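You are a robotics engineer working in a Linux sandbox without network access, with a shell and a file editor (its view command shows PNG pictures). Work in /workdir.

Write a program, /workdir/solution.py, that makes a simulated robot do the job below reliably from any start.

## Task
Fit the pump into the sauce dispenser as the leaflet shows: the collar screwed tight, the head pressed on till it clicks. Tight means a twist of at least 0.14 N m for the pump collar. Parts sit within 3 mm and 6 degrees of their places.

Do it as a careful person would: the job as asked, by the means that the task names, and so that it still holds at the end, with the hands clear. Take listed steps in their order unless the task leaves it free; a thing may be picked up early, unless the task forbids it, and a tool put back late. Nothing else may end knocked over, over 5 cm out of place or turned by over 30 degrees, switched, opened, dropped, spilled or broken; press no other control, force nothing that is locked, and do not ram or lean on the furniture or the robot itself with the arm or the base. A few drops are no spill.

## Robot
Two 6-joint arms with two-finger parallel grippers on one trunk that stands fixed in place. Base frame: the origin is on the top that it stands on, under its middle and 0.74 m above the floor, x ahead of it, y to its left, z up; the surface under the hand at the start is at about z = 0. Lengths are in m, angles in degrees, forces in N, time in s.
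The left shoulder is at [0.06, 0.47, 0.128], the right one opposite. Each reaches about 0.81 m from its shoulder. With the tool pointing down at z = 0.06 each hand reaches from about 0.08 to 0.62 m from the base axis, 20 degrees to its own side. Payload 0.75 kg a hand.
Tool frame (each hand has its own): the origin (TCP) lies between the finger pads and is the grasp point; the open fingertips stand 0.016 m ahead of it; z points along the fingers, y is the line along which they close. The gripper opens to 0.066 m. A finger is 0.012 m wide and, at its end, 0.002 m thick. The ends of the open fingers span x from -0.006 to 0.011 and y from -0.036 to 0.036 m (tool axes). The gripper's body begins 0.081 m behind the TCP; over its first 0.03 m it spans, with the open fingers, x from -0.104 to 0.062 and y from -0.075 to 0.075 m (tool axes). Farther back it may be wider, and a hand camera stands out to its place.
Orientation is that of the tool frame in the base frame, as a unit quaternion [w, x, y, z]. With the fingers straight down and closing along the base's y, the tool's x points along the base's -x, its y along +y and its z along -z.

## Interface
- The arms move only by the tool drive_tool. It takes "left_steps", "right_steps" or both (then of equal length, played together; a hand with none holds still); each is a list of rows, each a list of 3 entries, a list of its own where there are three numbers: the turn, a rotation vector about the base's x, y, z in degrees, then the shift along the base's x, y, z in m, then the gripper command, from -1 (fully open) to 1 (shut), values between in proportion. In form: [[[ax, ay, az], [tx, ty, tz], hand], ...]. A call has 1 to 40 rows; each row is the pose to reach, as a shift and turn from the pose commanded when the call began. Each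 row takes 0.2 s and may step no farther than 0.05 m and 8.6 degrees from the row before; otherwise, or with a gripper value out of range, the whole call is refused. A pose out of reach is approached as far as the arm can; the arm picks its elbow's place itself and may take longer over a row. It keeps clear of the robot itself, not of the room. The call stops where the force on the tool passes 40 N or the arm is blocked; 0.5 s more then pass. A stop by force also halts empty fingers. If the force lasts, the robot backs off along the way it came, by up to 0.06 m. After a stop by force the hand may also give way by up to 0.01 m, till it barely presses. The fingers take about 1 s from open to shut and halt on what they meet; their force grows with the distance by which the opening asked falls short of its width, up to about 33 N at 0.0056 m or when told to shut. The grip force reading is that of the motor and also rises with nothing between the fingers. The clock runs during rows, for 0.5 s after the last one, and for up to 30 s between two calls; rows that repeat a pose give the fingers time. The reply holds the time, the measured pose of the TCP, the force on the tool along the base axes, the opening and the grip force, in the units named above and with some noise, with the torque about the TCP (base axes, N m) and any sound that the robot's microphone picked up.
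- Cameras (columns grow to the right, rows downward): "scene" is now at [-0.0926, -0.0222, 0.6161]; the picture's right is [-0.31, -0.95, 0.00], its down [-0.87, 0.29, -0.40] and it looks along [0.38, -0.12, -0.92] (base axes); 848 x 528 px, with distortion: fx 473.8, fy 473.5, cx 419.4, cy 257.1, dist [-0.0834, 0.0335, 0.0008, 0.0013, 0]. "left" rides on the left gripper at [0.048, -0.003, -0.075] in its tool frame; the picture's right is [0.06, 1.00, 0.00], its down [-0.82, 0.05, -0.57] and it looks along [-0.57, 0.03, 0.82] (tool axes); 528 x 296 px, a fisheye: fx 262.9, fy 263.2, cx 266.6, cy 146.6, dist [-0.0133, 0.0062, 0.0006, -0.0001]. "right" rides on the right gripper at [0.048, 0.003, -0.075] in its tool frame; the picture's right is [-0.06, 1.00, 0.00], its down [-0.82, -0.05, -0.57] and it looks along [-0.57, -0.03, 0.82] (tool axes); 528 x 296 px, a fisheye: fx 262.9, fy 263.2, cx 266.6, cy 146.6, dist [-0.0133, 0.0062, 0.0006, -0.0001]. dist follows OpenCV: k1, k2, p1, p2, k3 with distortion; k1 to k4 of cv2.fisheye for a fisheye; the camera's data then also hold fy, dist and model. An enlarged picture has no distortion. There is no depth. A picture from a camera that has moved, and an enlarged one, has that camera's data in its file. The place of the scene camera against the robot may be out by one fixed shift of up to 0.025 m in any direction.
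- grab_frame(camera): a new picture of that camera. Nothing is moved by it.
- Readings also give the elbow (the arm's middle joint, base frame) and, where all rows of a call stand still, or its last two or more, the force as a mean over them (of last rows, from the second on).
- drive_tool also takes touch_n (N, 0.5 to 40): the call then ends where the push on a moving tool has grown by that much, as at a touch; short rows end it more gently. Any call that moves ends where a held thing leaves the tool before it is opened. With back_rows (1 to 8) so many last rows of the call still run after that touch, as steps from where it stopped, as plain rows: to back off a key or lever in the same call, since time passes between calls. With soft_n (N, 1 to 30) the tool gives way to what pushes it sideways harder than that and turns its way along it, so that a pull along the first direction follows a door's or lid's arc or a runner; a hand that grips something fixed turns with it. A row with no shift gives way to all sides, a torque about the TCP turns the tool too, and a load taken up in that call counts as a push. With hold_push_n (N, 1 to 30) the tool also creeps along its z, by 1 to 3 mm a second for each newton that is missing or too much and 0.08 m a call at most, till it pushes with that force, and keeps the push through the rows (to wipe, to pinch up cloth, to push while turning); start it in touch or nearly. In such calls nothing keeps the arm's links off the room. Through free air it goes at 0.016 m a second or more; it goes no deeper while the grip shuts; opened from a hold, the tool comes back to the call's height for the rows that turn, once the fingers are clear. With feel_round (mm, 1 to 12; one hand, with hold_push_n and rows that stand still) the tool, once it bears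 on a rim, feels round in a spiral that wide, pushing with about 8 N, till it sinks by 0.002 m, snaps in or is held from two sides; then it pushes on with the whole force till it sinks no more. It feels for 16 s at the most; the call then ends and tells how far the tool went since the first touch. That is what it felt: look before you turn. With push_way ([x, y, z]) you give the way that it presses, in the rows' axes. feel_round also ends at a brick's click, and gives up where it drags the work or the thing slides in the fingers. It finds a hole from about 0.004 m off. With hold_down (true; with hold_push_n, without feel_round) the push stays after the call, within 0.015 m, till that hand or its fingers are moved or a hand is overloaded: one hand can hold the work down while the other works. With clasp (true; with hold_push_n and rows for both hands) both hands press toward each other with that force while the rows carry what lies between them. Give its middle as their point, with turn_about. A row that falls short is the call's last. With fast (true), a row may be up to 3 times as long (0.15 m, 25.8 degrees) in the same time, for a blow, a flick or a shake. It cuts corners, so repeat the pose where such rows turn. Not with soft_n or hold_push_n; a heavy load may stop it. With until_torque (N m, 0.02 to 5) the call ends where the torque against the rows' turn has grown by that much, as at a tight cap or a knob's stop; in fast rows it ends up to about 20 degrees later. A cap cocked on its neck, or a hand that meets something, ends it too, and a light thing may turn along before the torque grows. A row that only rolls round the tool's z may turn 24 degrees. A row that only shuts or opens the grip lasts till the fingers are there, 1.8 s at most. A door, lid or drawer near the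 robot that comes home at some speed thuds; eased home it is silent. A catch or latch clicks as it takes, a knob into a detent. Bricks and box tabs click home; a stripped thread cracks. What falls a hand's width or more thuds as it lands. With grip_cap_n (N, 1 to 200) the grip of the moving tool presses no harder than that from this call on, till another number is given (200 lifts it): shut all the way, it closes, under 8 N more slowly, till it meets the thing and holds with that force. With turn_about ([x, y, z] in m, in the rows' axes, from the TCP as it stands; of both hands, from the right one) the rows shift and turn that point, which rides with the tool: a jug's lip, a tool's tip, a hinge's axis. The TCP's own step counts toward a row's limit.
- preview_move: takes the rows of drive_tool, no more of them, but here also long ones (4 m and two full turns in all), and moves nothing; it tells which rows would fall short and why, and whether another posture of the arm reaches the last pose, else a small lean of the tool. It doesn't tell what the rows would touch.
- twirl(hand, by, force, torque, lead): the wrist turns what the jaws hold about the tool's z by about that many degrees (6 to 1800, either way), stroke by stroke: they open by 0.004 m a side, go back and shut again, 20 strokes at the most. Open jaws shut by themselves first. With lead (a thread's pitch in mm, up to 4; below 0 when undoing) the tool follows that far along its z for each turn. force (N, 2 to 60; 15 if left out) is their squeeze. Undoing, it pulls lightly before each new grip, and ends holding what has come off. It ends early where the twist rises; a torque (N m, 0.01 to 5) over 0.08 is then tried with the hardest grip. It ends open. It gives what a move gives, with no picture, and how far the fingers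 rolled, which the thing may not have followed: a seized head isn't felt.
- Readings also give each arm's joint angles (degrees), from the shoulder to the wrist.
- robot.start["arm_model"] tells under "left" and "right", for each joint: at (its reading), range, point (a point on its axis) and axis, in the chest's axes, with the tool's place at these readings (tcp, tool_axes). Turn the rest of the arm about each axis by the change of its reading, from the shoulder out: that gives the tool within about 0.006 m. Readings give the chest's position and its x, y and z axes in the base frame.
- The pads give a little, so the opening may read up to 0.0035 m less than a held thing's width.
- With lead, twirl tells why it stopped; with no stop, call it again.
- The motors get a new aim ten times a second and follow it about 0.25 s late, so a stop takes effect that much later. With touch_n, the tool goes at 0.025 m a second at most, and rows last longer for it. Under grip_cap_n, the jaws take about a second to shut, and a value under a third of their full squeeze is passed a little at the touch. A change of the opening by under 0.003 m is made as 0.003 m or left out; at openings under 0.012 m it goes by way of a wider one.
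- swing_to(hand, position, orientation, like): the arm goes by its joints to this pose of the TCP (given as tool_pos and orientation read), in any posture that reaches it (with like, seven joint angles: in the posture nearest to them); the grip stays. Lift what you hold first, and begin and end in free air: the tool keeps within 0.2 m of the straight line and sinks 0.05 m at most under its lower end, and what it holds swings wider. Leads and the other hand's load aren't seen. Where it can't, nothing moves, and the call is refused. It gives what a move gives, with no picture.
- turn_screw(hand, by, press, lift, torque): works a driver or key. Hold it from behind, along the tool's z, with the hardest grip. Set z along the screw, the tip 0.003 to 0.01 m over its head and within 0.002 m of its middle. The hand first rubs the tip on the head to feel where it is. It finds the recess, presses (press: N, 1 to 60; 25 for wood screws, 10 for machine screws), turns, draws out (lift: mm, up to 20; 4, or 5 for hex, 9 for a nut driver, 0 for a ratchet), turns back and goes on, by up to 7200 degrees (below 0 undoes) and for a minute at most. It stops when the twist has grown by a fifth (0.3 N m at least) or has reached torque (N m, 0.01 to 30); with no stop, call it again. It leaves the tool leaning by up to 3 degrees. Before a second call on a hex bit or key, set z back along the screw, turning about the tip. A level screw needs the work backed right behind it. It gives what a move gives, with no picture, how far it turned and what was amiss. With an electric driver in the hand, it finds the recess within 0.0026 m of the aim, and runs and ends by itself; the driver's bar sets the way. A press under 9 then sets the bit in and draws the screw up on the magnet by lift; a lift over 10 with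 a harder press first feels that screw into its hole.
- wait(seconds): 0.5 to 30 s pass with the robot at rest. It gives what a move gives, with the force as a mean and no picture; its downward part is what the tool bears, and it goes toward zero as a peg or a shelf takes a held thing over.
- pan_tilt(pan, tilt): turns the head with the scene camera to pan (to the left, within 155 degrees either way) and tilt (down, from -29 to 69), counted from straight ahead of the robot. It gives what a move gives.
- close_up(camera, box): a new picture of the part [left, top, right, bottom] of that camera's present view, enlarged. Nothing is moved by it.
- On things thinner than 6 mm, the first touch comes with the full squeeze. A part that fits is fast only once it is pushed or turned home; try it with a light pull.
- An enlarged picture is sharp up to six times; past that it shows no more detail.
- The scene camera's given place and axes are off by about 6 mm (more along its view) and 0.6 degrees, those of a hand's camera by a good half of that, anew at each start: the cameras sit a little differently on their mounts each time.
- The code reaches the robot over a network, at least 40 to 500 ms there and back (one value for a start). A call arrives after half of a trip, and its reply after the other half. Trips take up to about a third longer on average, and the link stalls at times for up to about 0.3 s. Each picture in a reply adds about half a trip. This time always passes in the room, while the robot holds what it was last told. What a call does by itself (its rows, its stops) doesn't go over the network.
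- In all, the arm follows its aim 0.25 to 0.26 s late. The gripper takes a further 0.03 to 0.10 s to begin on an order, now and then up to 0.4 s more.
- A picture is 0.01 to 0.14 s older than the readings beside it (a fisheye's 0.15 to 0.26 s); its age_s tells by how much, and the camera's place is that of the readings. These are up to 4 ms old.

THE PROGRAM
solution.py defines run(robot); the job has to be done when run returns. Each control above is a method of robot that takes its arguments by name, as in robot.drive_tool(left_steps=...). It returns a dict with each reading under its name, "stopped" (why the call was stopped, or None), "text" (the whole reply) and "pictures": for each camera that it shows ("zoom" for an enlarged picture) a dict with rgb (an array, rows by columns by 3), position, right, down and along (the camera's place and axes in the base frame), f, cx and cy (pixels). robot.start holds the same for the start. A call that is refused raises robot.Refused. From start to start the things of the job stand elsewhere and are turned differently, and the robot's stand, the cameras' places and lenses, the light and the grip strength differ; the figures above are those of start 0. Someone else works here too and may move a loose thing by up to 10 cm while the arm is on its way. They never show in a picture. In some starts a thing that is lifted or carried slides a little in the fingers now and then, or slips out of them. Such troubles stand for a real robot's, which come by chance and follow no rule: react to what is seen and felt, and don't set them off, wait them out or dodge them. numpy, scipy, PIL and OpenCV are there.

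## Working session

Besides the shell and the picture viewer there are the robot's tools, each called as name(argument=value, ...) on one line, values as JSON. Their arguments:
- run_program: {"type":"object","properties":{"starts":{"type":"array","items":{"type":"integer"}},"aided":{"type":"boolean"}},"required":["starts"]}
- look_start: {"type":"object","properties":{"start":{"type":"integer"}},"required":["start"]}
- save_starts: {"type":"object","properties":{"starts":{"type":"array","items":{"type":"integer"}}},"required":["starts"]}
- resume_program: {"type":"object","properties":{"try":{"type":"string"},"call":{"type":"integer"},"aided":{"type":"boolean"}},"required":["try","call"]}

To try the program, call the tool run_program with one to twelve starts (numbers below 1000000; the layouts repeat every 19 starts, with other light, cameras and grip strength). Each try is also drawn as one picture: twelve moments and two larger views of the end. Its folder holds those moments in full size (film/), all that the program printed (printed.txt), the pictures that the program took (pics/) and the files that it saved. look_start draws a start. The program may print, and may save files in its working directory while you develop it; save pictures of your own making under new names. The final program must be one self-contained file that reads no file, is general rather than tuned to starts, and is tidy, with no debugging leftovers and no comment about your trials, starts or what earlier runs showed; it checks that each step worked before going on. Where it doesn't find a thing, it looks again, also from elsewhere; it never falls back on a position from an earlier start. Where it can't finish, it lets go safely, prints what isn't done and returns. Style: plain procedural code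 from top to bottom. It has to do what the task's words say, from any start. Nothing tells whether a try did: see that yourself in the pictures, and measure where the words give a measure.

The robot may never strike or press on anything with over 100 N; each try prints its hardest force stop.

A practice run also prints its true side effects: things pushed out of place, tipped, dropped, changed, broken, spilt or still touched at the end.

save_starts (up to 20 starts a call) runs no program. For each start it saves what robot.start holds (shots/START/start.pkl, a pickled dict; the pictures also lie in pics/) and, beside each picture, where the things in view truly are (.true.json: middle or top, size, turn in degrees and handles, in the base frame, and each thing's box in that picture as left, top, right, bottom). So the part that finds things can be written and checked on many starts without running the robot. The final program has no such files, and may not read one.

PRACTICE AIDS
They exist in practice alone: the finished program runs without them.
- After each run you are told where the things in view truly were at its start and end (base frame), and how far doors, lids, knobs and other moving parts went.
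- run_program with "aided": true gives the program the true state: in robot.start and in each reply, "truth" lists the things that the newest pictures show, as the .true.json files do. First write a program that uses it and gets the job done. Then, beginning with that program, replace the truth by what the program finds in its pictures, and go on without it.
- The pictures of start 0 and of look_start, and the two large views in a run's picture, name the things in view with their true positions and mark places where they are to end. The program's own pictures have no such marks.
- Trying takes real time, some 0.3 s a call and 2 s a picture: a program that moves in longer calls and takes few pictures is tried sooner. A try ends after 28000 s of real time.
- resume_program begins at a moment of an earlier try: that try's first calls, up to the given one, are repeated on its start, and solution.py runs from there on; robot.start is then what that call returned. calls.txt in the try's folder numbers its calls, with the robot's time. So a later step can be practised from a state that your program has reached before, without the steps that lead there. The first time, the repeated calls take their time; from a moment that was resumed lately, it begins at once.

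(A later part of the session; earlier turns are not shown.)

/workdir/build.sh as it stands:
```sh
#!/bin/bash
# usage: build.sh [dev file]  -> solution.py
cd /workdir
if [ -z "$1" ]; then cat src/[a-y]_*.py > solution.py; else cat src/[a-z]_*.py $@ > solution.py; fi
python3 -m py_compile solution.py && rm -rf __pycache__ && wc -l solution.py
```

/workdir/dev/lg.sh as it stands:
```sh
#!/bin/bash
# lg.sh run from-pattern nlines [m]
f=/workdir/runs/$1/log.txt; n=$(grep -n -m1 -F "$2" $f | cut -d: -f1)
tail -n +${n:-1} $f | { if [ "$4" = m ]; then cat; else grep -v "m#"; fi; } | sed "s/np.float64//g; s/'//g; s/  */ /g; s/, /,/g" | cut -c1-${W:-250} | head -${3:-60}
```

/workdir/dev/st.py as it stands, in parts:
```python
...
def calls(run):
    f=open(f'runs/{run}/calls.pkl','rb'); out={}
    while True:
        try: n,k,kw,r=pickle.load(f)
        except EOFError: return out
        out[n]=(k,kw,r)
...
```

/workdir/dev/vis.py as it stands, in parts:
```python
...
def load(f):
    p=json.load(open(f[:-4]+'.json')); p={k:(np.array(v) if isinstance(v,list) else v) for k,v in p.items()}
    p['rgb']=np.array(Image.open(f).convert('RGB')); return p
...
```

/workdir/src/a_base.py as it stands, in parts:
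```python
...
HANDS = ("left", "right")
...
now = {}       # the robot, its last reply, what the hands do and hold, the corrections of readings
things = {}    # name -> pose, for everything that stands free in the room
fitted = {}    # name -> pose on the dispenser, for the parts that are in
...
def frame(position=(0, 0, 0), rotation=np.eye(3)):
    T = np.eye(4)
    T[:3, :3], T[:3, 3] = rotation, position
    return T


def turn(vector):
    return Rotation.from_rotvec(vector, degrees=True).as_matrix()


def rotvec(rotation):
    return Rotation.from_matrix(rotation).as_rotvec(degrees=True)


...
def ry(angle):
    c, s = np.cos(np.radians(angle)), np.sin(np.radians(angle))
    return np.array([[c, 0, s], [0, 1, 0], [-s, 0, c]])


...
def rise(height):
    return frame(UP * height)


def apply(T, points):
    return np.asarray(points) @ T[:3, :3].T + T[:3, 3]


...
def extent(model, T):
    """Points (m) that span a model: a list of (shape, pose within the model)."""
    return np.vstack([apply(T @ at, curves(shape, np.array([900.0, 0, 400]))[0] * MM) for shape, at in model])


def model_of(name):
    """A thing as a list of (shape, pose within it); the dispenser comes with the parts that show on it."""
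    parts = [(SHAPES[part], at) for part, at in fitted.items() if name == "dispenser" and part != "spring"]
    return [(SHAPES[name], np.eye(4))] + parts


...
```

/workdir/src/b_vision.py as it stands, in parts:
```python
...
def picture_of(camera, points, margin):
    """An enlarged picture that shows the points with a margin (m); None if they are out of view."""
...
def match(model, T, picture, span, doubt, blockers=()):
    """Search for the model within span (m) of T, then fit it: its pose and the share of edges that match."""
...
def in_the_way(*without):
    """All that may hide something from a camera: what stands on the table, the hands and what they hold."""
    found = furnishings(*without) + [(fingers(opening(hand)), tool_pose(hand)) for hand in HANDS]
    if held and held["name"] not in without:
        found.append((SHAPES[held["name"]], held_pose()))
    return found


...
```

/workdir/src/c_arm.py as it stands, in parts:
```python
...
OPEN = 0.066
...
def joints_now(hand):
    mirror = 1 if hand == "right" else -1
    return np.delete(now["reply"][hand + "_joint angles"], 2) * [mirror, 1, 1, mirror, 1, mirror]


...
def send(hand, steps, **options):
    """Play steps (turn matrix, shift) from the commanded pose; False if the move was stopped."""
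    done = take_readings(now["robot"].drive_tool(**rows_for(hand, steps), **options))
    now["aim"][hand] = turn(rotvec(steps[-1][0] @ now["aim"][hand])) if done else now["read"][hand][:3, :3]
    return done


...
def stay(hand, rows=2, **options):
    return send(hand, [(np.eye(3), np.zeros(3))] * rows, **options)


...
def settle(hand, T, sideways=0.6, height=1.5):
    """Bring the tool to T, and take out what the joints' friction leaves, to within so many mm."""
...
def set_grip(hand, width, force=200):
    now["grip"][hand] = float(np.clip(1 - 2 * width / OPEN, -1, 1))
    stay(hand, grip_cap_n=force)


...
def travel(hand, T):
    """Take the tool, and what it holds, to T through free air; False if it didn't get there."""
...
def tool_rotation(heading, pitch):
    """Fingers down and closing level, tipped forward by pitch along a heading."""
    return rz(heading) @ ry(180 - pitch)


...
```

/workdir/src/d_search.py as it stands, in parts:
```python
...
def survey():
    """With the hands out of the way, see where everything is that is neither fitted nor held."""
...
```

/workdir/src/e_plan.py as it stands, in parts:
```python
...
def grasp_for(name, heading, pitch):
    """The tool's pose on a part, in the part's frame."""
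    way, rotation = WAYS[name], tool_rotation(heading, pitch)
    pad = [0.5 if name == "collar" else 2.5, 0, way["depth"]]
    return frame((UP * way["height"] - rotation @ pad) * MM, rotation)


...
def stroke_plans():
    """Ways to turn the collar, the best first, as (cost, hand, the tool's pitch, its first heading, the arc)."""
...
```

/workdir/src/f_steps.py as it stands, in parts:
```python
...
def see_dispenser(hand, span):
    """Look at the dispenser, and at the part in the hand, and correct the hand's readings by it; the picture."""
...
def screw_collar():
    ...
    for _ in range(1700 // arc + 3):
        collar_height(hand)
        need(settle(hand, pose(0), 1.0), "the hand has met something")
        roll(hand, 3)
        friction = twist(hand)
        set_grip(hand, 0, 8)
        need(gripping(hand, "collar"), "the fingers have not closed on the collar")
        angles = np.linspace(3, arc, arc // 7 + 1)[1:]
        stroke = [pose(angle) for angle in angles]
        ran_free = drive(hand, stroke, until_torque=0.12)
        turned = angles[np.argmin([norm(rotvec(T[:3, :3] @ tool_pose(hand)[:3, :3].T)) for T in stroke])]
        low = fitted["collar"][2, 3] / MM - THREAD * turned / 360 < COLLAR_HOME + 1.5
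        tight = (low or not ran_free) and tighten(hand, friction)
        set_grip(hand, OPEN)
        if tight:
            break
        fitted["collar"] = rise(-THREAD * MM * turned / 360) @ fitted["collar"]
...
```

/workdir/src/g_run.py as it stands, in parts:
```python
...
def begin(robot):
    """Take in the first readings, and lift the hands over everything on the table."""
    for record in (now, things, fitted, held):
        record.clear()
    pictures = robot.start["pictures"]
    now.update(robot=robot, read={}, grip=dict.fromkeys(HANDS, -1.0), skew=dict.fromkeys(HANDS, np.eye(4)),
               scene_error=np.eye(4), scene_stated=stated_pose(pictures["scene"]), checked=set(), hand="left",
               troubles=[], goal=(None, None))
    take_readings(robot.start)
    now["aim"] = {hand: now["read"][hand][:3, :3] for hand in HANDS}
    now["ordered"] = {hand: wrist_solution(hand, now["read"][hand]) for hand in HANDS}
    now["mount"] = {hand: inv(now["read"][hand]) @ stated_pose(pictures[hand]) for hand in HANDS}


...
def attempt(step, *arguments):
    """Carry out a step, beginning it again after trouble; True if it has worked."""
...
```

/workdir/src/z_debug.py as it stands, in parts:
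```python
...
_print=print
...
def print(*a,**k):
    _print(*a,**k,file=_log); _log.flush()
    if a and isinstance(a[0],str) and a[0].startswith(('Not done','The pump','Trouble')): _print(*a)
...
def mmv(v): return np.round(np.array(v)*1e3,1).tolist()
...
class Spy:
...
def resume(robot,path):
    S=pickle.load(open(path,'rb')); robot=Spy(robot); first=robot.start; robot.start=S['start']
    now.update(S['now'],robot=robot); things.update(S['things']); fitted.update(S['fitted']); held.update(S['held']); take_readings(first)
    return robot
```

```bash
cd /workdir && ls runs/032_start64 | grep state; cat dev/e11.py | head -30; cat > dev/e12.py <<'E'

def run(robot):
    robot=resume(robot,'/workdir/runs/032_start64/state_243.pkl')
    survey()
    ways = stroke_plans()
    _, hand, pitch, first, arc = ways[0]
    def pose(angle):
        return things["dispenser"] @ fitted["collar"] @ grasp_for("collar", first - angle, pitch)
    set_grip(hand, OPEN)
    travel(hand, rise(0.05) @ pose(0))
    see_dispenser(hand, 0.028)
    settle(hand, rise(0.035) @ pose(0), 1.5, 3)
    see_dispenser(hand, 0.006)
    for a in list(np.linspace(0,arc,7))+list(np.linspace(arc,0,7))[1:]:
        settle(hand, rise(0.035) @ pose(a), 1.5, 3)
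        model, T = model_of("dispenser"), things["dispenser"]
        pts=extent(model,T)
        pic=picture_of(hand, pts[pts[:,2]>0.08],0.02)
        seen,q=match(model,T,pic,0.02,(15,15,4,4),in_the_way('dispenser'))
        p=apply(T,[0,0,0.13]); _print('a %.0f q6 %.0f q %.2f'%(a,joints_now(hand)[5],q),mmv(apply(seen,[0,0,0.13])-p),rotvec(seen[:3,:3]@T[:3,:3].T).round(1))
E
./build.sh dev/e12.py
```

```text
state_129.pkl
state_171.pkl
state_243.pkl
state_378.pkl
state_453.pkl
state_7.pkl
state_70.pkl

def run(robot):
    begin(robot); out=[]
    hand='right'; park('left'); park(hand)
    rng=np.random.default_rng(0)
    for i in range(420):
        pitch=rng.choice([0,12,25,35,45,55]); heading=rng.uniform(0,360); z=rng.choice([0.02,0.03,0.06,0.11,0.15]); b=rng.uniform(10,130)
        P=[frame(shoulder(hand)*[1,1,0]+rz(b)@[r,0,z],tool_rotation(heading,pitch)) for r in np.linspace(0.3,0.105,36)]
        q0=joints_for(hand,P[0])
        if q0 is None: continue
        lead=[arm_at(hand,q)[1] for q in np.linspace(joints_now(hand),q0,6)[1:-1]]
        A=now['read'][hand]
        rows=[[rotvec(T[:3,:3]@A[:3,:3].T).tolist(),(T[:3,3]-A[:3,3]).tolist(),-1] for T in lead+P]
        try: r=robot.preview_move(right_steps=rows)
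        except robot.Refused as e: print('refused',e); continue
        out.append((P,{k:v for k,v in r.items() if k!='pictures'}))
        if len(out)<6: print(r['text'])
    pickle.dump((out,robot.start),open('prev.pkl','wb'))
1601 solution.py
```

resume_program(try="032_start64", call=243)

```text
start 64: the program ran to its end; ended at 389 s after 72 calls; force stops 0; side effects: none; picture: runs/033_start64/film.png
truly, at the start (base frame, m): sauce dispenser middle [0.367, 0.036, 0.06], turned -7.0 degrees; pump barrel middle [0.187, 0.454, 0.056], turned -32.0 degrees; pump spring middle [0.298, 0.238, 0.046], turned -93.0 degrees; pump plunger middle [0.295, 0.178, 0.055], turned -93.0 degrees; pump collar middle [0.536, -0.205, 0.019], turned -54.0 degrees; pump head middle [0.273, -0.135, 0.012], turned -119.0 degrees; pump parts block middle [0.298, 0.238, 0.018], turned -93.0 degrees; pump leaflet middle [0.58, 0.299, 0.133], turned -84.0 degrees
truly, at the end (base frame, m): sauce dispenser middle [0.367, 0.036, 0.06], turned -7.0 degrees; pump barrel middle [0.367, 0.037, 0.084], turned 155.0 degrees; pump spring middle [0.368, 0.036, 0.096], turned -89.0 degrees; pump plunger middle [0.367, 0.037, 0.145], turned -110.0 degrees; pump collar middle [0.367, 0.036, 0.134], turned -14.0 degrees; pump head middle [0.273, -0.135, 0.012], turned -119.0 degrees; pump parts block middle [0.297, 0.24, 0.018], turned -92.0 degrees; pump leaflet middle [0.58, 0.299, 0.133], turned -84.0 degrees
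a 0 q6 -147 q 0.58 [0.1, -0.0, -0.5] [ 0.1 -0.  -0. ]
a 48 q6 -98 q 0.60 [0.9, -0.1, -0.6] [-0.2 -0.4  0.3]
a 97 q6 -50 q 0.61 [1.0, -1.1, -0.6] [-0.7 -0.5  0.1]
a 145 q6 -2 q 0.65 [0.8, -1.6, -0.5] [-1.1 -0.  -0. ]
a 193 q6 46 q 0.61 [0.2, -1.7, -0.1] [-0.9  0.5  0.1]
a 242 q6 95 q 0.60 [-0.5, -1.9, -2.5] [-0.7  0.6  0. ]
a 290 q6 143 q 0.57 [-1.0, -0.4, -0.6] [-0.   0.5  0. ]
a 242 q6 95 q 0.60 [-0.5, -1.3, -0.3] [-0.6  0.6  0.1]
a 193 q6 46 q 0.62 [0.2, -1.7, -0.6] [-0.9  0.4  0.1]
a 145 q6 -2 q 0.64 [1.4, -2.3, 2.0] [-1.4 -0.2  0.1]
a 97 q6 -51 q 0.60 [1.1, -1.0, -0.7] [-0.7 -0.5  0.1]
a 48 q6 -99 q 0.60 [1.0, -0.2, -0.5] [-0.3 -0.5  0.1]
a 0 q6 -147 q 0.58 [0.1, -0.1, -0.6] [ 0.1 -0.1 -0.1]
```

```bash
cd /workdir && cat > dev/e13.py <<'E'

def run(robot):
    f=open('/workdir/runs/032_start64/calls.pkl','rb'); C={}
    for i in range(270):
        n,k,kw,r=pickle.load(f); C[n]=(k,kw,r)
    for n in range(255,262):
        k,kw,r=C[n]
        if k=='drive_tool': _print(n,mmv(kw['left_steps'][-1][1]),mmv(r['left_tool_pos']),r['left_gripper_width'],r['left_joint angles'])
    rows=C[262][1]['left_steps']; R0=np.eye(3); p0=np.zeros(3)
    for i in range(0,40,4):
        part=[[rotvec(turn(a)@R0.T).tolist(),(np.array(b)-p0).tolist(),g] for a,b,g in rows[i:i+4]]
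        R0=turn(rows[i+3][0]); p0=np.array(rows[i+3][1])
        r=robot.drive_tool(left_steps=part)
        t=robot.grab_frame(camera='scene')['truth']
        d=[x for x in t if 'dispenser' in x['name']][0]
        _print(i,'cmd',mmv(p0),'p',mmv(r['left_tool_pos']),r['left_contact_force'],r['left_ft_torque'],r['left_gripper_width'],r['left_joint angles'],d['centre'],d['yaw'])
        if i%12==0: robot.grab_frame(camera='left')
E
./build.sh dev/e13.py
```

```text
1598 solution.py
```

resume_program(try="032_start64", call=261, aided=true)

```text
start 64: the program ran to its end; ended at 327 s after 24 calls; force stops 0; side effects: sp collar is still touched; picture: runs/034_start64/film.png
truly, at the start (base frame, m): sauce dispenser middle [0.367, 0.036, 0.06], turned -7.0 degrees; pump barrel middle [0.187, 0.454, 0.056], turned -32.0 degrees; pump spring middle [0.298, 0.238, 0.046], turned -93.0 degrees; pump plunger middle [0.295, 0.178, 0.055], turned -93.0 degrees; pump collar middle [0.536, -0.205, 0.019], turned -54.0 degrees; pump head middle [0.273, -0.135, 0.012], turned -119.0 degrees; pump parts block middle [0.298, 0.238, 0.018], turned -93.0 degrees; pump leaflet middle [0.58, 0.299, 0.133], turned -84.0 degrees
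truly, at the end (base frame, m): sauce dispenser middle [0.362, 0.034, 0.06], turned -11.0 degrees; pump plunger middle [0.362, 0.035, 0.145], turned -114.0 degrees; pump collar middle [0.362, 0.034, 0.132], turned 70.0 degrees; pump head middle [0.273, -0.135, 0.012], turned -119.0 degrees; pump parts block middle [0.297, 0.24, 0.018], turned -92.0 degrees; pump leaflet middle [0.58, 0.299, 0.133], turned -84.0 degrees
255 [-2.7, 1.1, 4.0] [362.1, 37.1, 176.1] 0.0656 [54.0, 37.5, 0.0, 43.8, 3.1, 98.4, 146.5]
256 [4.7, -0.6, -3.9] [362.8, 37.3, 181.2] 0.0656 [54.0, 37.4, 0.0, 43.0, 2.9, 98.8, 146.5]
259 [-1.3, 0.7, -26.3] [362.2, 37.1, 145.9] 0.0656 [53.9, 36.2, 0.0, 51.8, 3.1, 91.2, 146.6]
260 [0.0, 0.0, 0.0] [362.3, 37.0, 146.2] 0.0656 [53.9, 36.2, 0.0, 51.8, 3.1, 91.1, 144.1]
261 [0.0, 0.0, 0.0] [362.8, 37.9, 145.9] 0.0519 [53.9, 36.1, 0.0, 52.0, 2.9, 91.1, 144.1]
0 cmd [-0.2, -2.7, -7.8] p [364.1, 37.7, 146.2] [-7.3, 10.6, -0.2] [-0.22, -0.08, 0.03] 0.0519 [53.7, 36.0, 0.0, 52.1, 3.2, 90.8, 115.1] [0.367, 0.036, 0.06] -7.0
4 cmd [0.2, -2.6, -8.1] p [365.2, 36.7, 146.0] [7.4, -9.0, 3.8] [0.18, 0.21, 0.02] 0.0519 [53.6, 36.0, 0.0, 52.1, 3.4, 90.3, 87.0] [0.367, 0.036, 0.06] -7.0
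8 cmd [-0.1, -3.1, -8.3] p [365.7, 35.4, 145.5] [9.7, -12.1, 2.4] [0.45, 0.11, 0.07] 0.0519 [53.5, 35.7, 0.0, 52.8, 3.8, 89.3, 59.1] [0.367, 0.036, 0.06] -7.0
12 cmd [-1.0, -4.3, -8.5] p [364.7, 33.8, 145.8] [-4.4, 6.5, -1.8] [0.05, -0.28, 0.1] 0.0519 [53.5, 35.7, 0.0, 52.8, 4.3, 89.1, 30.9] [0.366, 0.036, 0.06] -7.0
16 cmd [-1.5, -5.0, -10.0] p [363.8, 32.8, 145.6] [-3.0, 5.4, -0.2] [-0.16, -0.15, 0.08] 0.0519 [53.3, 35.8, 0.0, 52.8, 4.9, 89.1, 3.0] [0.366, 0.036, 0.06] -7.0
20 cmd [-2.9, -3.5, -10.3] p [362.2, 33.7, 145.7] [-3.4, 6.1, -0.9] [-0.2, -0.03, 0.09] 0.0519 [53.3, 35.9, 0.0, 52.6, 5.2, 89.6, -25.4] [0.366, 0.036, 0.06] -7.0
24 cmd [-3.3, -3.2, -1.6] p [360.5, 34.9, 147.5] [-8.7, 10.7, -7.5] [-0.33, -0.01, 0.07] 0.0519 [53.4, 35.9, 0.0, 52.1, 5.2, 90.7, -53.1] [0.365, 0.035, 0.06] -8.0
28 cmd [-3.5, -3.1, -1.9] p [360.2, 34.8, 147.8] [-3.3, 4.5, -3.6] [0.01, 0.21, 0.08] 0.0517 [53.5, 36.2, 0.0, 51.6, 5.1, 91.2, -80.9] [0.364, 0.035, 0.06] -9.0
32 cmd [-3.5, -2.8, -2.1] p [358.2, 33.2, 147.8] [0.5, -2.0, 0.2] [0.06, 0.15, 0.08] 0.0517 [53.9, 36.4, 0.0, 51.1, 4.8, 91.6, -108.9] [0.362, 0.034, 0.06] -11.0
36 cmd [-2.7, -2.0, -2.3] p [358.2, 32.9, 147.6] [6.5, -10.0, 0.9] [0.32, 0.13, 0.01] 0.0517 [54.0, 36.4, 0.0, 51.1, 4.4, 91.5, -136.9] [0.362, 0.034, 0.06] -11.0
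```

```bash
cd /workdir && grep -h "< stroke_plans" runs/032_*/log.txt runs/031_*/log.txt runs/028_*/log.txt | sed 's/np.int64//; s/np.float64//' | cut -c1-100; echo; for f in runs/032_*/log.txt runs/031_*/log.txt; do echo -n "$(grep -c '> sink' $f)/$(grep -c '< lower' $f) "; done
python3 - <<'E'
from dev.ed import *
sub(P,'pad = [0.5 if name == "collar" else 2.5, 0, way["depth"]]','pad = [0 if name == "collar" else 2.5, 0, way["depth"]]')
sub(F,'stroke = [pose(angle) for angle in angles]','stroke = [rise(-0.003) @ pose(angle) for angle in angles]')
E
cat > dev/e14.py <<'E'

def run(robot):
    robot=resume(robot,'/workdir/runs/032_start64/state_243.pkl')
    attempt(screw_collar)
E
./build.sh dev/e14.py
```

```text
  < stroke_plans [] [(2.0689655172413794, 'right', 0, (330), 290)]
  < stroke_plans [] [(2.5689655172413794, 'left', 0, (540), 290)]
  < stroke_plans [] [(2.0689655172413794, 'right', 0, (350), 290)]
  < stroke_plans [] [(2.0689655172413794, 'right', 0, (420), 290)]
  < stroke_plans [] [(2.0689655172413794, 'right', 0, (610), 290)]
  < stroke_plans [] [(2.0689655172413794, 'right', 0, (620), 290)]
  < stroke_plans [] [(2.5689655172413794, 'left', 0, (640), 290)]
  < stroke_plans [] [(6.119047619047619, 'left', 8, (190), 140)]
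  < stroke_plans [] [(2.5689655172413794, 'right', 0, (300), 290)]
  < stroke_plans [] [(2.0689655172413794, 'right', 0, (310), 290)]
  < stroke_plans [] [(2.0689655172413794, 'right', 0, (480), 290)]
  < stroke_plans [] [(2.5689655172413794, 'left', 0, (540), 290)]
  < stroke_plans [] [(2.0689655172413794, 'right', 0, (620), 290)]
  < stroke_plans [] [((2.0689655172413794), 'right', 0, (330), np.int64(290))]
  < stroke_plans [] [((2.0689655172413794), 'right', 0, (650), np.int64(290))]
  < stroke_plans [] [((2.0689655172413794), 'right', 0, (650), np.int64(290))]
  < stroke_plans [] [((2.0689655172413794), 'right', 0, (650), np.int64(290))]
  < stroke_plans [] [((2.0689655172413794), 'right', 0, (650), np.int64(290))]
  < stroke_plans [] [((2.0689655172413794), 'right', 0, (650), np.int64(290))]
  < stroke_plans [] [((2.0689655172413794), 'right', 0, (650), np.int64(290))]
  < stroke_plans [] [((2.0689655172413794), 'right', 0, (350), np.int64(290))]
  < stroke_plans [] [((2.0689655172413794), 'right', 0, (350), np.int64(290))]
  < stroke_plans [] [((2.0689655172413794), 'right', 0, (600), np.int64(290))]
  < stroke_plans [] [((2.0689655172413794), 'right', 0, (610), np.int64(290))]

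7/7 7/8 7/7 7/7 7/7 7/8 8/9 7/7 7/10 7/7 7/7 7/7 7/7 7/8 1585 solution.py
```

resume_program(try="032_start64", call=243)

```text
start 64: the program ran to its end; ended at 659 s after 200 calls; force stops 0; side effects: none; picture: runs/035_start64/film.png
truly, at the start (base frame, m): sauce dispenser middle [0.367, 0.036, 0.06], turned -7.0 degrees; pump barrel middle [0.187, 0.454, 0.056], turned -32.0 degrees; pump spring middle [0.298, 0.238, 0.046], turned -93.0 degrees; pump plunger middle [0.295, 0.178, 0.055], turned -93.0 degrees; pump collar middle [0.536, -0.205, 0.019], turned -54.0 degrees; pump head middle [0.273, -0.135, 0.012], turned -119.0 degrees; pump parts block middle [0.298, 0.238, 0.018], turned -93.0 degrees; pump leaflet middle [0.58, 0.299, 0.133], turned -84.0 degrees
truly, at the end (base frame, m): sauce dispenser middle [0.353, 0.031, 0.06], turned -17.0 degrees; pump plunger middle [0.353, 0.031, 0.145], turned -121.0 degrees; pump collar middle [0.353, 0.031, 0.131], turned -32.0 degrees; pump head middle [0.273, -0.135, 0.012], turned -119.0 degrees; pump parts block middle [0.297, 0.24, 0.018], turned -92.0 degrees; pump leaflet middle [0.58, 0.299, 0.133], turned -84.0 degrees
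Trouble: the dispenser is not where it was.
Trouble: the dispenser is not to be found.
Trouble: the dispenser is not to be found.
Trouble: the dispenser is not to be found.
Trouble: the dispenser is not to be found.
Trouble: the dispenser is not to be found.
```

```bash
cd /workdir && W=200 dev/lg.sh 035_start64 "> screw_collar" 42 m; python3 -m dev.ov 3 520 035_start64 5 7 9 10 11 13
```

```text
> screw_collar [] call 0 t=286 real=2
 m#1 scene leaf q 0.77 d [-2.1,-1.0,1.9] rot [0.6,0.3,0.0] t=291 (0.2s)
 m#2 scene disp+barr+plun+coll q 0.56 d [0.4,0.5,-0.1] rot [-0.2,-0.4,0.3] t=291 (0.9s)
 m#3 scene bloc q 0.98 d [0.1,0.1,-0.2] rot [-0.1,-0.3,-0.0] t=291 (0.4s)
 m#4 scene head q 0.79 d [0.2,-0.1,-0.4] rot [-0.1,-0.4,0.0] t=291 (0.3s)
 < survey [] {leaflet: [583.1,296.7,0.0,-83],dispenser: [368.2,34.1,0.0,173],block: [298.7,238.2,0.0,-93],head: [297.4,-149.3,0.0,-119]}
 < stroke_plans [] [(2.5689655172413794,left,0,np.int64(640),290)]
> check_hand [left] call 6 t=291 real=16
 m#5 left disp+barr+plun+coll q 0.58 d [-4.4,4.4,-2.7] rot [0.8,0.8,-2.7] t=299 (1.0s)
 < see_dispenser [left,0.028] skew [-4.9,3.1,2.9] [-3. 0.8 -0.6] p [368.1,31.1,188.2] F [-13.0,17.5,-7.2] tw -0.016 w 65.6/0 q6 150
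 m#6 left disp+barr+plun+coll q 0.59 d [-0.5,-0.8,0.4] rot [-0.1,-0.0,0.3] t=304 (0.7s)
 < see_dispenser [left,0.006] skew [-4.9,3.8,3.2] [-3.1 0.9 -0.3] p [367.9,34.7,178.8] F [7.6,-10.3,0.7] tw -0.025 w 65.6/0 q6 147
 m#7 left coll q 0.62 d [0.1,-0.2,-0.0] rot [-0.3,-0.1,-0.0] t=304 (0.4s)
 < see_part [left,collar] (rel [-0.1,0.2,115.0] tilt [ 0.2 -0.3] yaw -0.0,None)
 < roll [left,3] p [368.7,34.7,143.9] F [-11.4,14.7,-5.1] tw -0.003 w 65.6/0 q6 143
 m#8 left disp+barr+plun+coll q 0.54 d [-0.4,-0.5,-0.2] rot [-0.0,0.0,0.4] t=341 (0.7s)
 < see_dispenser [left,0.006] skew [-4.7,4.3,3.0] [-3.1 0.9 0.1] p [369.3,36.1,142.9] F [-8.5,12.0,-4.3] tw -0.041 w 65.6/0 q6 146
 m#9 left coll q 0.62 d [-0.0,-0.3,0.2] rot [-0.4,-0.0,0.0] t=341 (0.4s)
 < see_part [left,collar] (rel [-0.0,0.3,112.7] tilt [ 0.1 -0.4] yaw 0.0,None)
 < roll [left,3] p [367.5,33.5,137.5] F [12.2,-16.2,2.7] tw 0.053 w 65.6/0 q6 144
 m#10 left disp+barr+plun+coll q 0.08 d [-1.7,-1.6,-0.1] rot [-0.3,0.1,0.3] t=376 (0.7s)
Trouble: the dispenser is not where it was.
> back_off [] call 43 t=376 real=204
> screw_collar [] call 47 t=382 real=214
 m#11 scene leaf q 0.77 d [-2.1,-1.0,2.0] rot [0.6,0.2,-0.0] t=386 (0.2s)
 m#12 scene disp+barr+plun+coll q 0.54 d [-14.7,-6.7,2.3] rot [-0.6,-0.7,-10.5] t=386 (0.8s)
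 m#13 scene disp+barr+plun+coll q 0.53 d [-2.3,-1.2,1.6] rot [-0.3,0.1,-0.1] t=386 (0.8s)
 m#14 scene disp+barr+plun+coll q 0.53 d [-2.1,-1.2,1.4] rot [-0.3,0.1,-0.1] t=386 (0.7s)
 m#15 scene disp+barr+plun+coll q 0.43 d [-1.8,-1.9,3.6] rot [-0.6,-0.8,2.8] t=386 (0.8s)
 m#16 scene bloc q 0.98 d [0.2,0.1,-0.3] rot [-0.1,-0.3,0.0] t=386 (0.4s)
 m#17 scene head q 0.79 d [0.2,-0.1,-0.4] rot [-0.1,-0.4,0.0] t=386 (0.2s)
 m#18 right disp+barr+plun+coll q 0.10 d [-2.9,2.1,2.4] rot [0.1,-0.2,0.8] t=420 (1.0s)
Trouble: the dispenser is not to be found.
> back_off [] call 78 t=437 real=301
> screw_collar [] call 79 t=438 real=303
 m#19 scene leaf q 0.75 d [-2.1,-1.0,2.0] rot [0.6,0.2,0.0] t=442 (0.2s)
 m#20 scene disp+barr+plun+coll q 0.53 d [-2.1,-1.2,1.5] rot [-0.3,0.1,-0.2] t=442 (0.8s)
 m#21 scene disp+barr+plun+coll q 0.54 d [-2.4,-1.2,1.7] rot [-0.3,0.1,-0.2] t=442 (0.8s)
 m#22 scene disp+barr+plun+coll q 0.06 d [-15.5,25.9,0.3] rot [-0.2,-0.4,2.8] t=442 (0.8s)
 m#23 scene bloc q 0.98 d [0.2,0.1,-0.3] rot [-0.1,-0.3,0.0] t=442 (0.4s)
 m#24 scene head q 0.79 d [0.3,-0.1,-0.4] rot [-0.2,-0.5,-0.0] t=442 (0.2s)
Trouble: the dispenser is not to be found.
```

View /workdir/pics/m.png

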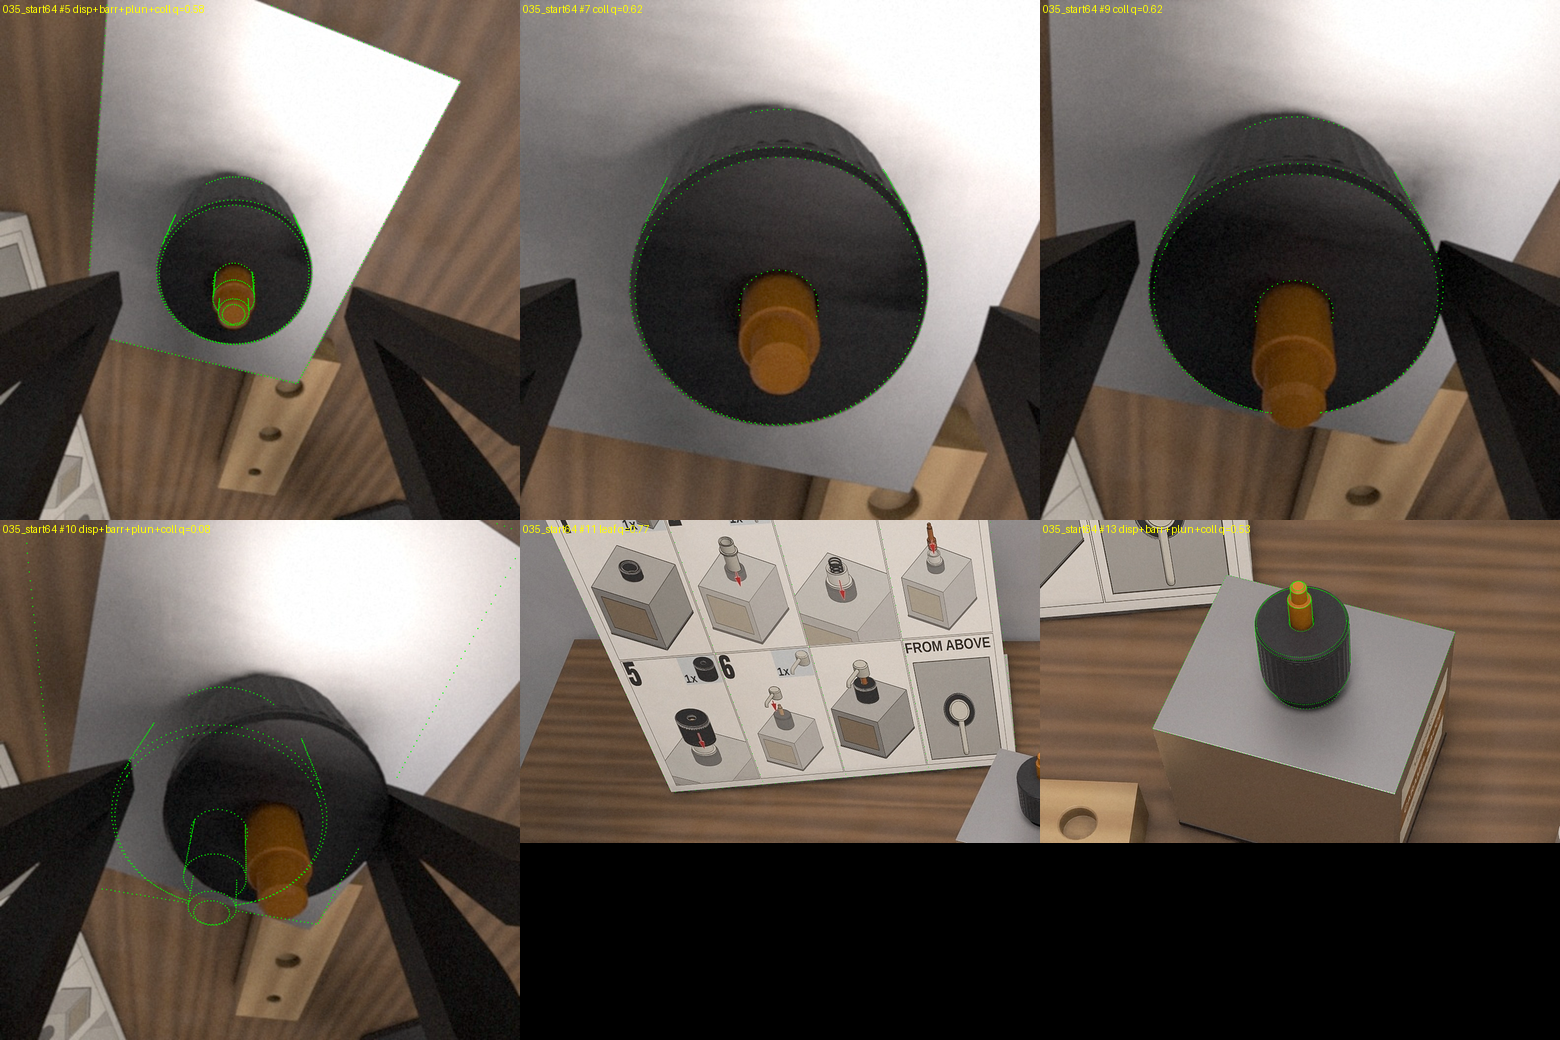

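```bash
cd /workdir && python3 - <<'E'
from dev.st import *
C=calls('035_start64')
for n in range(16,44):
    k,kw,r=C[n]
    if k!='drive_tool': print(n,k); continue
    rows=kw['left_steps']; sh=np.array([x[1] for x in rows])*1e3
    print(n,len(rows),'t',r['time'],'last',sh[-1].round(1),'g',rows[-1][2],'| p',(np.array(r['left_tool_pos'])*1e3).round(1),'F',r['left_contact_force'],'w',r['left_gripper_width'],np.delete(r['left_joint angles'],2))
    if len(rows)>30 and rows[0][2]>0: print('   ',sh[::5].round(1).tolist())
E
grep -h "scene disp" runs/032_*/log.txt | awk '{print $3,$5}' | sort | awk '{a[$1]=a[$1]" "$2} END{for(k in a)print k,a[k]}'
```

```text
16 4 t 307.1 last [ -0.5   0.3 -34.1] g -1.0 | p [361.7  37.3 150.1] F [13.8, -18.8, 3.7] w 0.0656 [ 54.   35.8  51.7   2.9  91.3 146.5]
17 2 t 308.1 last [ 3.9 -0.9 -7. ] g -1.0 | p [361.5  36.1 151.1] F [-8.1, 10.2, -4.4] w 0.0656 [ 54.   35.8  51.6   3.1  91.1 146.7]
18 2 t 309.1 last [ 0.6  1.1 -3.1] g -1.0 | p [361.9  36.1 151.2] F [-0.2, 0.7, 1.7] w 0.0656 [ 54.   35.8  51.6   3.1  91.1 146.7]
19 2 t 310.2 last [-0.2 -0.5 -3.1] g -1.0 | p [361.8  36.4 149.6] F [-9.5, 12.4, -2.5] w 0.0656 [ 54.   36.   51.4   3.1  91.4 146.7]
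20 2 t 311.2 last [ 0.3 -0.1 -1.8] g -1.0 | p [362.3  36.4 148.8] F [-5.6, 8.8, 0.0] w 0.0656 [ 54.   36.1  51.4   3.1  91.4 146.7]
21 3 t 312.4 last [0. 0. 0.] g -1.0 | p [362.9  36.6 147.3] F [-11.4, 14.7, -5.1] w 0.0656 [ 53.8  36.4  51.2   3.3  91.5 143.3]
22 2 t 314.6 last [0. 0. 0.] g 1.0 | p [362.7  35.9 147. ] F [-7.8, 10.7, 0.1] w 0.0517 [ 53.9  36.5  51.1   3.2  91.5 143.1]
23 40 t 328.8 last [-3.   0.   1.7] g 1.0 | p [363.1  35.2 144.8] F [1.4, -3.2, -0.1] w 0.0517 [  53.6   36.7   51.3    4.    91.1 -136.6]
    [[-3.0, 0.0, 4.0], [-3.0, 0.0, 3.7], [-3.0, 0.0, 3.4], [-3.0, 0.0, 3.1], [-3.0, 0.0, 2.8], [-3.0, 0.0, 2.6], [-3.0, 0.0, 2.3], [-3.0, 0.0, 2.0]]
24 2 t 329.8 last [ 0.  -0.  -0.1] g 1.0 | p [363.1  35.1 144.7] F [-0.8, 1.2, -1.8] w 0.0517 [  53.7   36.7   51.3    3.9   91.1 -143.4]
25 2 t 331.1 last [0. 0. 0.] g -1.0 | p [361.6  37.3 145.7] F [-8.8, 11.3, -4.8] w 0.0656 [  53.7   36.7   51.1    3.8   92.1 -144. ]
26 40 t 339.7 last [ 0.8 -1.3 -0.8] g -1.0 | p [363.   37.6 143.3] F [-7.3, 9.3, -4.7] w 0.0656 [ 54.2  35.   54.4   2.1  88.6 132.9]
27 3 t 340.9 last [0. 0. 0.] g -1.0 | p [363.   37.5 145.9] F [-8.5, 12.0, -4.3] w 0.0656 [ 54.2  35.   53.9   2.   89.  146.4]
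28 close_up
29 close_up
30 2 t 343.4 last [-0.2 -1.4 -1. ] g -1.0 | p [360.7  35.  145.8] F [-11.7, 14.5, -5.0] w 0.0656 [ 54.1  36.   52.3   3.2  90.5 147.3]
31 2 t 344.4 last [ 1.4  0.7 -0.8] g -1.0 | p [361.   34.9 145.7] F [-11.7, 15.5, -4.8] w 0.0656 [ 54.1  36.4  51.4   3.3  91.2 147.3]
32 2 t 345.4 last [ 0.   1.7 -5. ] g -1.0 | p [361.9  35.3 142.2] F [-2.2, 2.9, 0.4] w 0.0656 [ 54.1  36.5  52.    2.9  90.6 146.7]
33 2 t 346.5 last [ 0.7 -0.9 14.2] g -1.0 | p [363.4  35.7 150.4] F [-2.4, 3.2, -0.7] w 0.0656 [ 54.   36.4  50.6   2.9  91.9 147. ]
34 2 t 347.5 last [-3.2 -1.5 -1.7] g -1.0 | p [364.   34.6 148.4] F [9.3, -12.5, 4.2] w 0.0656 [ 54.   36.5  50.9   2.9  91.2 147.1]
35 2 t 348.5 last [-1.5  0.8 -2.8] g -1.0 | p [361.8  35.6 140.4] F [12.5, -17.5, 2.8] w 0.0656 [ 54.1  36.5  52.4   2.9  90.4 147. ]
36 3 t 349.7 last [0. 0. 0.] g -1.0 | p [361.3  34.9 140.7] F [12.2, -16.2, 2.7] w 0.0656 [ 54.1  36.4  52.4   3.2  90.3 144.2]
37 2 t 351.7 last [0. 0. 0.] g 1.0 | p [362.4  35.6 141. ] F [-6.3, 9.4, -6.0] w 0.0525 [ 54.   36.4  52.4   3.1  90.2 143.9]
38 40 t 364.4 last [-0.9  0.8 -5.9] g 1.0 | p [355.2  29.1 141.2] F [-2.5, 0.8, -1.1] w 0.0515 [  54.5   36.6   52.1    4.6   90.2 -136. ]
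    [[-0.2, -0.3, 1.3], [-0.9, 0.8, -4.0], [-0.9, 0.8, -4.2], [-0.9, 0.8, -4.5], [-0.9, 0.8, -4.8], [-0.9, 0.8, -5.1], [-0.9, 0.8, -5.4], [-0.9, 0.8, -5.7]]
39 2 t 365.4 last [ 0.  -0.  -0.1] g 1.0 | p [353.1  28.5 141.1] F [-8.5, 8.1, -4.1] w 0.0515 [  54.7   36.7   52.     4.6   90.5 -142.8]
40 2 t 366.6 last [0. 0. 0.] g -1.0 | p [358.6  34.3 140.7] F [7.0, -10.2, 2.9] w 0.066 [  54.    36.7   52.     4.2   90.9 -143.4]
41 40 t 375.2 last [3.5 1.2 1.8] g -1.0 | p [356.7  36.8 140.2] F [-7.7, 8.6, -5.0] w 0.066 [ 54.7  35.1  54.8   2.3  89.1 132.6]
42 3 t 376.4 last [-0. -0.  0.] g -1.0 | p [354.8  35.3 141.9] F [-12.1, 13.7, -6.0] w 0.066 [ 55.   35.1  54.4   2.4  89.3 146.7]
43 close_up
disp+barr+plun+coll  0.56 0.56 0.56 0.57 0.59 0.61 0.61 0.61 0.62 0.63 0.63 0.65 0.65 0.65 0.65 0.66 0.67 0.67 0.67 0.69 0.70 0.70 0.71 0.71 0.73
disp+barr  0.67 0.70 0.70 0.71 0.72 0.72 0.72 0.73 0.73 0.73 0.73 0.73 0.73 0.74 0.74 0.74 0.74 0.75 0.75 0.75 0.76 0.76 0.77 0.77
disp  0.78 0.79 0.81 0.85 0.87 0.87 0.87 0.87 0.88 0.89 0.89 0.90
disp+barr+plun  0.02 0.40 0.41 0.62 0.63 0.63 0.64 0.65 0.65 0.66 0.66 0.66 0.67 0.67 0.68 0.70 0.70 0.70 0.71
```

```bash
cd /workdir && cat > dev/aim1.py <<'E'
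from dev.st import *
import glob,sys
for run in ['032_start%d'%s for s in (57,58,59,60,61,62,64,66,67,68)]:
    C=calls(run); S=pickle.load(open(sorted(glob.glob(f'runs/{run}/state_*'))[0],'rb'))['start']
    def R(r,h): w,x,y,z=r[h+'_orientation']; return Rotation.from_quat([x,y,z,w]).as_matrix()
    for h in HANDS:
        aim=R(S,h); d0=rotvec(aim.T@ry(180)); rows=[]; 
        for n,(k,kw,r) in C.items():
            if k!='drive_tool' or h+'_steps' not in kw: continue
            if r.get('stopped') or any('out of reach' in a for a in r): break
            aim=turn(kw[h+'_steps'][-1][0])@aim
            rows.append((np.radians(r[h+'_joint angles'][-1])*(1 if h=='right' else -1),rotvec(aim.T@R(r,h))))
        q=np.array([a for a,_ in rows]); e=np.array([b[0]+1j*b[1] for _,b in rows])
        A=np.column_stack([np.ones(len(q)),np.exp(-1j*q)]); c=np.linalg.lstsq(A,e,rcond=None)[0]
        print(run,h,len(q),'q6 sd %.0f'%np.degrees(q.std()),'fit',np.round([c[0].real,c[0].imag],2),'straight-down guess',d0[:2].round(2),'sag',np.round(c[1],2),'res %.2f'%np.abs(e-A@c).std())
E
python3 -m dev.aim1
```

```text
032_start57 left 102 q6 sd 17 fit [1.07 0.02] straight-down guess [ 0.69 -0.46] sag (-0.19+0.68j) res 0.39
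032_start57 right 74 q6 sd 96 fit [-0.79 -0.59] straight-down guess [-0.69 -0.46] sag (-0.01+1.37j) res 0.29
032_start58 left 147 q6 sd 71 fit [ 0.9  -0.73] straight-down guess [ 0.69 -0.57] sag (-0.01+1.38j) res 0.36
032_start58 right 80 q6 sd 75 fit [-0.8 -0.1] straight-down guess [-0.69 -0.46] sag (-0+1.18j) res 0.35
032_start59 left 59 q6 sd 15 fit [ 0.32 -0.11] straight-down guess [ 0.69 -0.46] sag (0.55+0.69j) res 0.41
032_start59 right 123 q6 sd 78 fit [-0.85 -0.55] straight-down guess [-0.69 -0.46] sag (-0.01+1.39j) res 0.32
032_start60 left 113 q6 sd 10 fit [0.75 0.03] straight-down guess [ 0.8  -0.34] sag (0.28+1.08j) res 0.37
032_start60 right 81 q6 sd 86 fit [-0.23 -0.87] straight-down guess [-0.34 -0.69] sag (0.13+1.31j) res 0.28
032_start61 left 34 q6 sd 32 fit [0.88 0.15] straight-down guess [ 0.8  -0.46] sag (0.25+1.07j) res 0.34
032_start61 right 140 q6 sd 73 fit [-0.83 -0.68] straight-down guess [-0.69 -0.57] sag (-0.06+1.25j) res 0.37
032_start62 left 40 q6 sd 33 fit [-0.24 -0.08] straight-down guess [ 0.11 -0.69] sag (0.28+0.71j) res 0.29
032_start62 right 159 q6 sd 69 fit [-0.39 -0.63] straight-down guess [-0.34 -0.57] sag (0.02+1.39j) res 0.42
032_start64 left 168 q6 sd 99 fit [ 0.76 -0.8 ] straight-down guess [ 0.69 -0.57] sag (0.04+1.37j) res 0.37
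032_start64 right 106 q6 sd 30 fit [ 0.62 -0.68] straight-down guess [-0.11 -0.8 ] sag (-0.67+0.94j) res 1.22
032_start66 left 152 q6 sd 26 fit [ 1.01 -0.39] straight-down guess [ 0.69 -0.46] sag (-0.22+1.26j) res 0.35
032_start66 right 36 q6 sd 123 fit [-0.8  -0.88] straight-down guess [-0.69 -0.34] sag (0.19+1.24j) res 0.24
032_start67 left 94 q6 sd 19 fit [ 0.74 -0.04] straight-down guess [ 0.57 -0.46] sag (0.04+0.72j) res 0.38
032_start67 right 81 q6 sd 89 fit [-0.83 -0.4 ] straight-down guess [-0.69 -0.34] sag (0.04+1.43j) res 0.33
032_start68 left 99 q6 sd 16 fit [ 0.9  -0.07] straight-down guess [ 0.57 -0.46] sag (-0.17+0.59j) res 0.59
032_start68 right 86 q6 sd 92 fit [-0.78 -0.7 ] straight-down guess [-0.57 -0.46] sag (0.11+1.58j) res 0.34
```

```bash
cd /workdir && python3 - <<'E'
from dev.ed import *
sub(G,'now["aim"] = {hand: now["read"][hand][:3, :3] for hand in HANDS}','now["aim"] = {hand: turn(rotvec(now["read"][hand][:3, :3].round())) for hand in HANDS}')
E
cat > dev/e15.py <<'E'

def probe(hand,tag):
    rows=[]
    for d in [-1]*4+[1]*8+[-1]*8+[1]*4:
        z=now['aim'][hand][:,2]
        send(hand,[(turn(z*d*a),np.zeros(3)) for a in (11,22,33)])
        rows.append((np.radians(joints_now(hand)[5]),rotvec(now['aim'][hand].T@now['read'][hand][:3,:3]),now['read'][hand][:3,3]))
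    q=np.array([a[0] for a in rows]); e=np.array([b[1][0]+1j*b[1][1] for b in rows])
    A=np.column_stack([np.ones(len(q)),np.exp(-1j*q)]); c=np.linalg.lstsq(A,e,rcond=None)[0]
    _print(tag,'delta',np.round(c[0],2),'sag',np.round(c[1],2),'res %.2f'%np.abs(e-A@c).std(),'p range',mmv(np.ptp([r[2] for r in rows],axis=0)))
def run(robot):
    begin(Spy(robot)); hand='right'
    travel(hand,frame([0.36,-0.05,0.2],tool_rotation(54,0)))
    probe(hand,'start')
    for shift in ([0,0,0.01],[0,0,-0.01],[0.01,0,0]):
        a=now['read'][hand].copy()
        ok=send(hand,[(np.eye(3),np.array(shift)*k) for k in (1,2,3)],touch_n=0.5)
        _print(ok,mmv(now['read'][hand][:3,3]-a[:3,3]),rotvec(now['read'][hand][:3,:3]@a[:3,:3].T).round(2))
        a=now['read'][hand].copy(); stay(hand,5)
        _print(' then',mmv(now['read'][hand][:3,3]-a[:3,3]),rotvec(now['read'][hand][:3,:3]@a[:3,:3].T).round(2))
        probe(hand,'after stop')
    z=now['aim'][hand][:,2]; a=now['read'][hand].copy()
    ok=send(hand,[(turn(z*a),np.zeros(3)) for a in range(5,60,5)],until_torque=0.02)
    _print(ok,mmv(now['read'][hand][:3,3]-a[:3,3]),rotvec(now['read'][hand][:3,:3]@a[:3,:3].T).round(2))
    probe(hand,'after torque stop')
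E
./build.sh dev/e15.py
```

```text
1606 solution.py
```

run_program(starts=[64], aided=true)

```text
start 64: the program ran to its end; ended at 163 s after 128 calls; force stops 0; side effects: none; picture: runs/036_start64/film.png
truly, at the start (base frame, m): sauce dispenser middle [0.367, 0.036, 0.06], turned -7.0 degrees; pump barrel middle [0.187, 0.454, 0.056], turned -32.0 degrees; pump spring middle [0.298, 0.238, 0.046], turned -93.0 degrees; pump plunger middle [0.295, 0.178, 0.055], turned -93.0 degrees; pump collar middle [0.536, -0.205, 0.019], turned -54.0 degrees; pump head middle [0.273, -0.135, 0.012], turned -119.0 degrees; pump parts block middle [0.298, 0.238, 0.018], turned -93.0 degrees; pump leaflet middle [0.58, 0.299, 0.133], turned -84.0 degrees
truly, at the end (base frame, m): sauce dispenser middle [0.367, 0.036, 0.06], turned -7.0 degrees; pump barrel middle [0.187, 0.454, 0.056], turned -32.0 degrees; pump spring middle [0.298, 0.238, 0.046], turned -93.0 degrees; pump plunger middle [0.295, 0.178, 0.055], turned -93.0 degrees; pump collar middle [0.536, -0.205, 0.019], turned -54.0 degrees; pump head middle [0.273, -0.135, 0.012], turned -119.0 degrees; pump parts block middle [0.298, 0.238, 0.018], turned -93.0 degrees; pump leaflet middle [0.58, 0.299, 0.133], turned -84.0 degrees
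start delta (0.02-0.13j) sag (0.05+1.27j) res 0.07 p range [1.7, 1.3, 2.7]
False [-0.2, -0.6, 3.7] [ 0.05 -0.1   0.  ]
 then [0.0, 0.1, -0.2] [0. 0. 0.]
after stop delta (-0.03-1.01j) sag (-0.07+1.73j) res 0.18 p range [3.7, 2.8, 13.3]
False [0.2, 0.2, -3.6] [ 0.05 -0.1   0.  ]
 then [-0.5, -0.4, -5.1] [-0.05  0.1  -0.  ]
after stop delta (0.01-1.89j) sag (-0.1+1.76j) res 0.19 p range [4.0, 3.3, 12.5]
False [0.1, -0.7, 1.1] [-0.1  -0.05  0.  ]
 then [0.0, 0.1, 0.1] [0. 0. 0.]
after stop delta (0.02-1.17j) sag (-0.08+1.71j) res 0.19 p range [3.1, 2.3, 12.9]
True [-0.8, -0.2, 6.2] [ -1.59  -3.85 -54.73]
after torque stop delta (-0.09-1.14j) sag (0.16+1.64j) res 0.20 p range [5.5, 3.4, 12.8]
```

```bash
cd /workdir && cat > dev/aim2.py <<'E'
from dev.st import *
C=calls('036_start64'); h='right'
def R(r,h): w,x,y,z=r[h+'_orientation']; return Rotation.from_quat([x,y,z,w]).as_matrix()
aim=ry(180); seg=[]; 
def rep(seg):
    q=np.array([a for a,_ in seg]); e=np.array([b[0]+1j*b[1] for _,b in seg])
    A=np.column_stack([np.ones(len(q)),np.exp(-1j*q)]); c=np.linalg.lstsq(A,e,rcond=None)[0]; print(len(q),c.round(2),np.abs(e-A@c).std().round(2))
for n,(k,kw,r) in C.items():
    if k!='drive_tool': continue
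    aim=turn(kw[h+'_steps'][-1][0])@aim
    if r.get('stopped'): rep(seg); seg=[]; print(r['stopped'],'reading-aim',rotvec(aim.T@R(r,h)).round(2),r['right_joint angles'])
    else: seg.append((np.radians(r[h+'_joint angles'][-1]),rotvec(aim.T@R(r,h))))
rep(seg)
E
python3 -m dev.aim2
```

```text
25 [0.02-0.15j 0.06+1.26j] 0.09
stopped in row 1 (right hand): the force on the tool changed by as much as was asked; the commanded pose now lies on the row's line, as far along as the tool got reading-aim [ 0.22  1.08 -0.24] [54.8, 36.8, 0.0, 41.2, -0.6, 103.1, 0.4]
25 [ 0.19+0.04j -0.06+1.71j] 0.18
stopped in row 1 (right hand): the force on the tool changed by as much as was asked; the commanded pose now lies on the row's line, as far along as the tool got reading-aim [0.11 2.05 0.01] [54.7, 37.6, 0.0, 42.8, -0.5, 101.6, 0.5]
25 [ 0.12+0.17j -0.1 +1.76j] 0.2
stopped in row 1 (right hand): the force on the tool changed by as much as was asked; the commanded pose now lies on the row's line, as far along as the tool got reading-aim [-0.05  2.36 -0.25] [54.7, 37.5, 0.0, 43.8, -0.4, 101.1, 0.3]
50 [-0.16+1.17j  0.04+1.65j] 0.18
```

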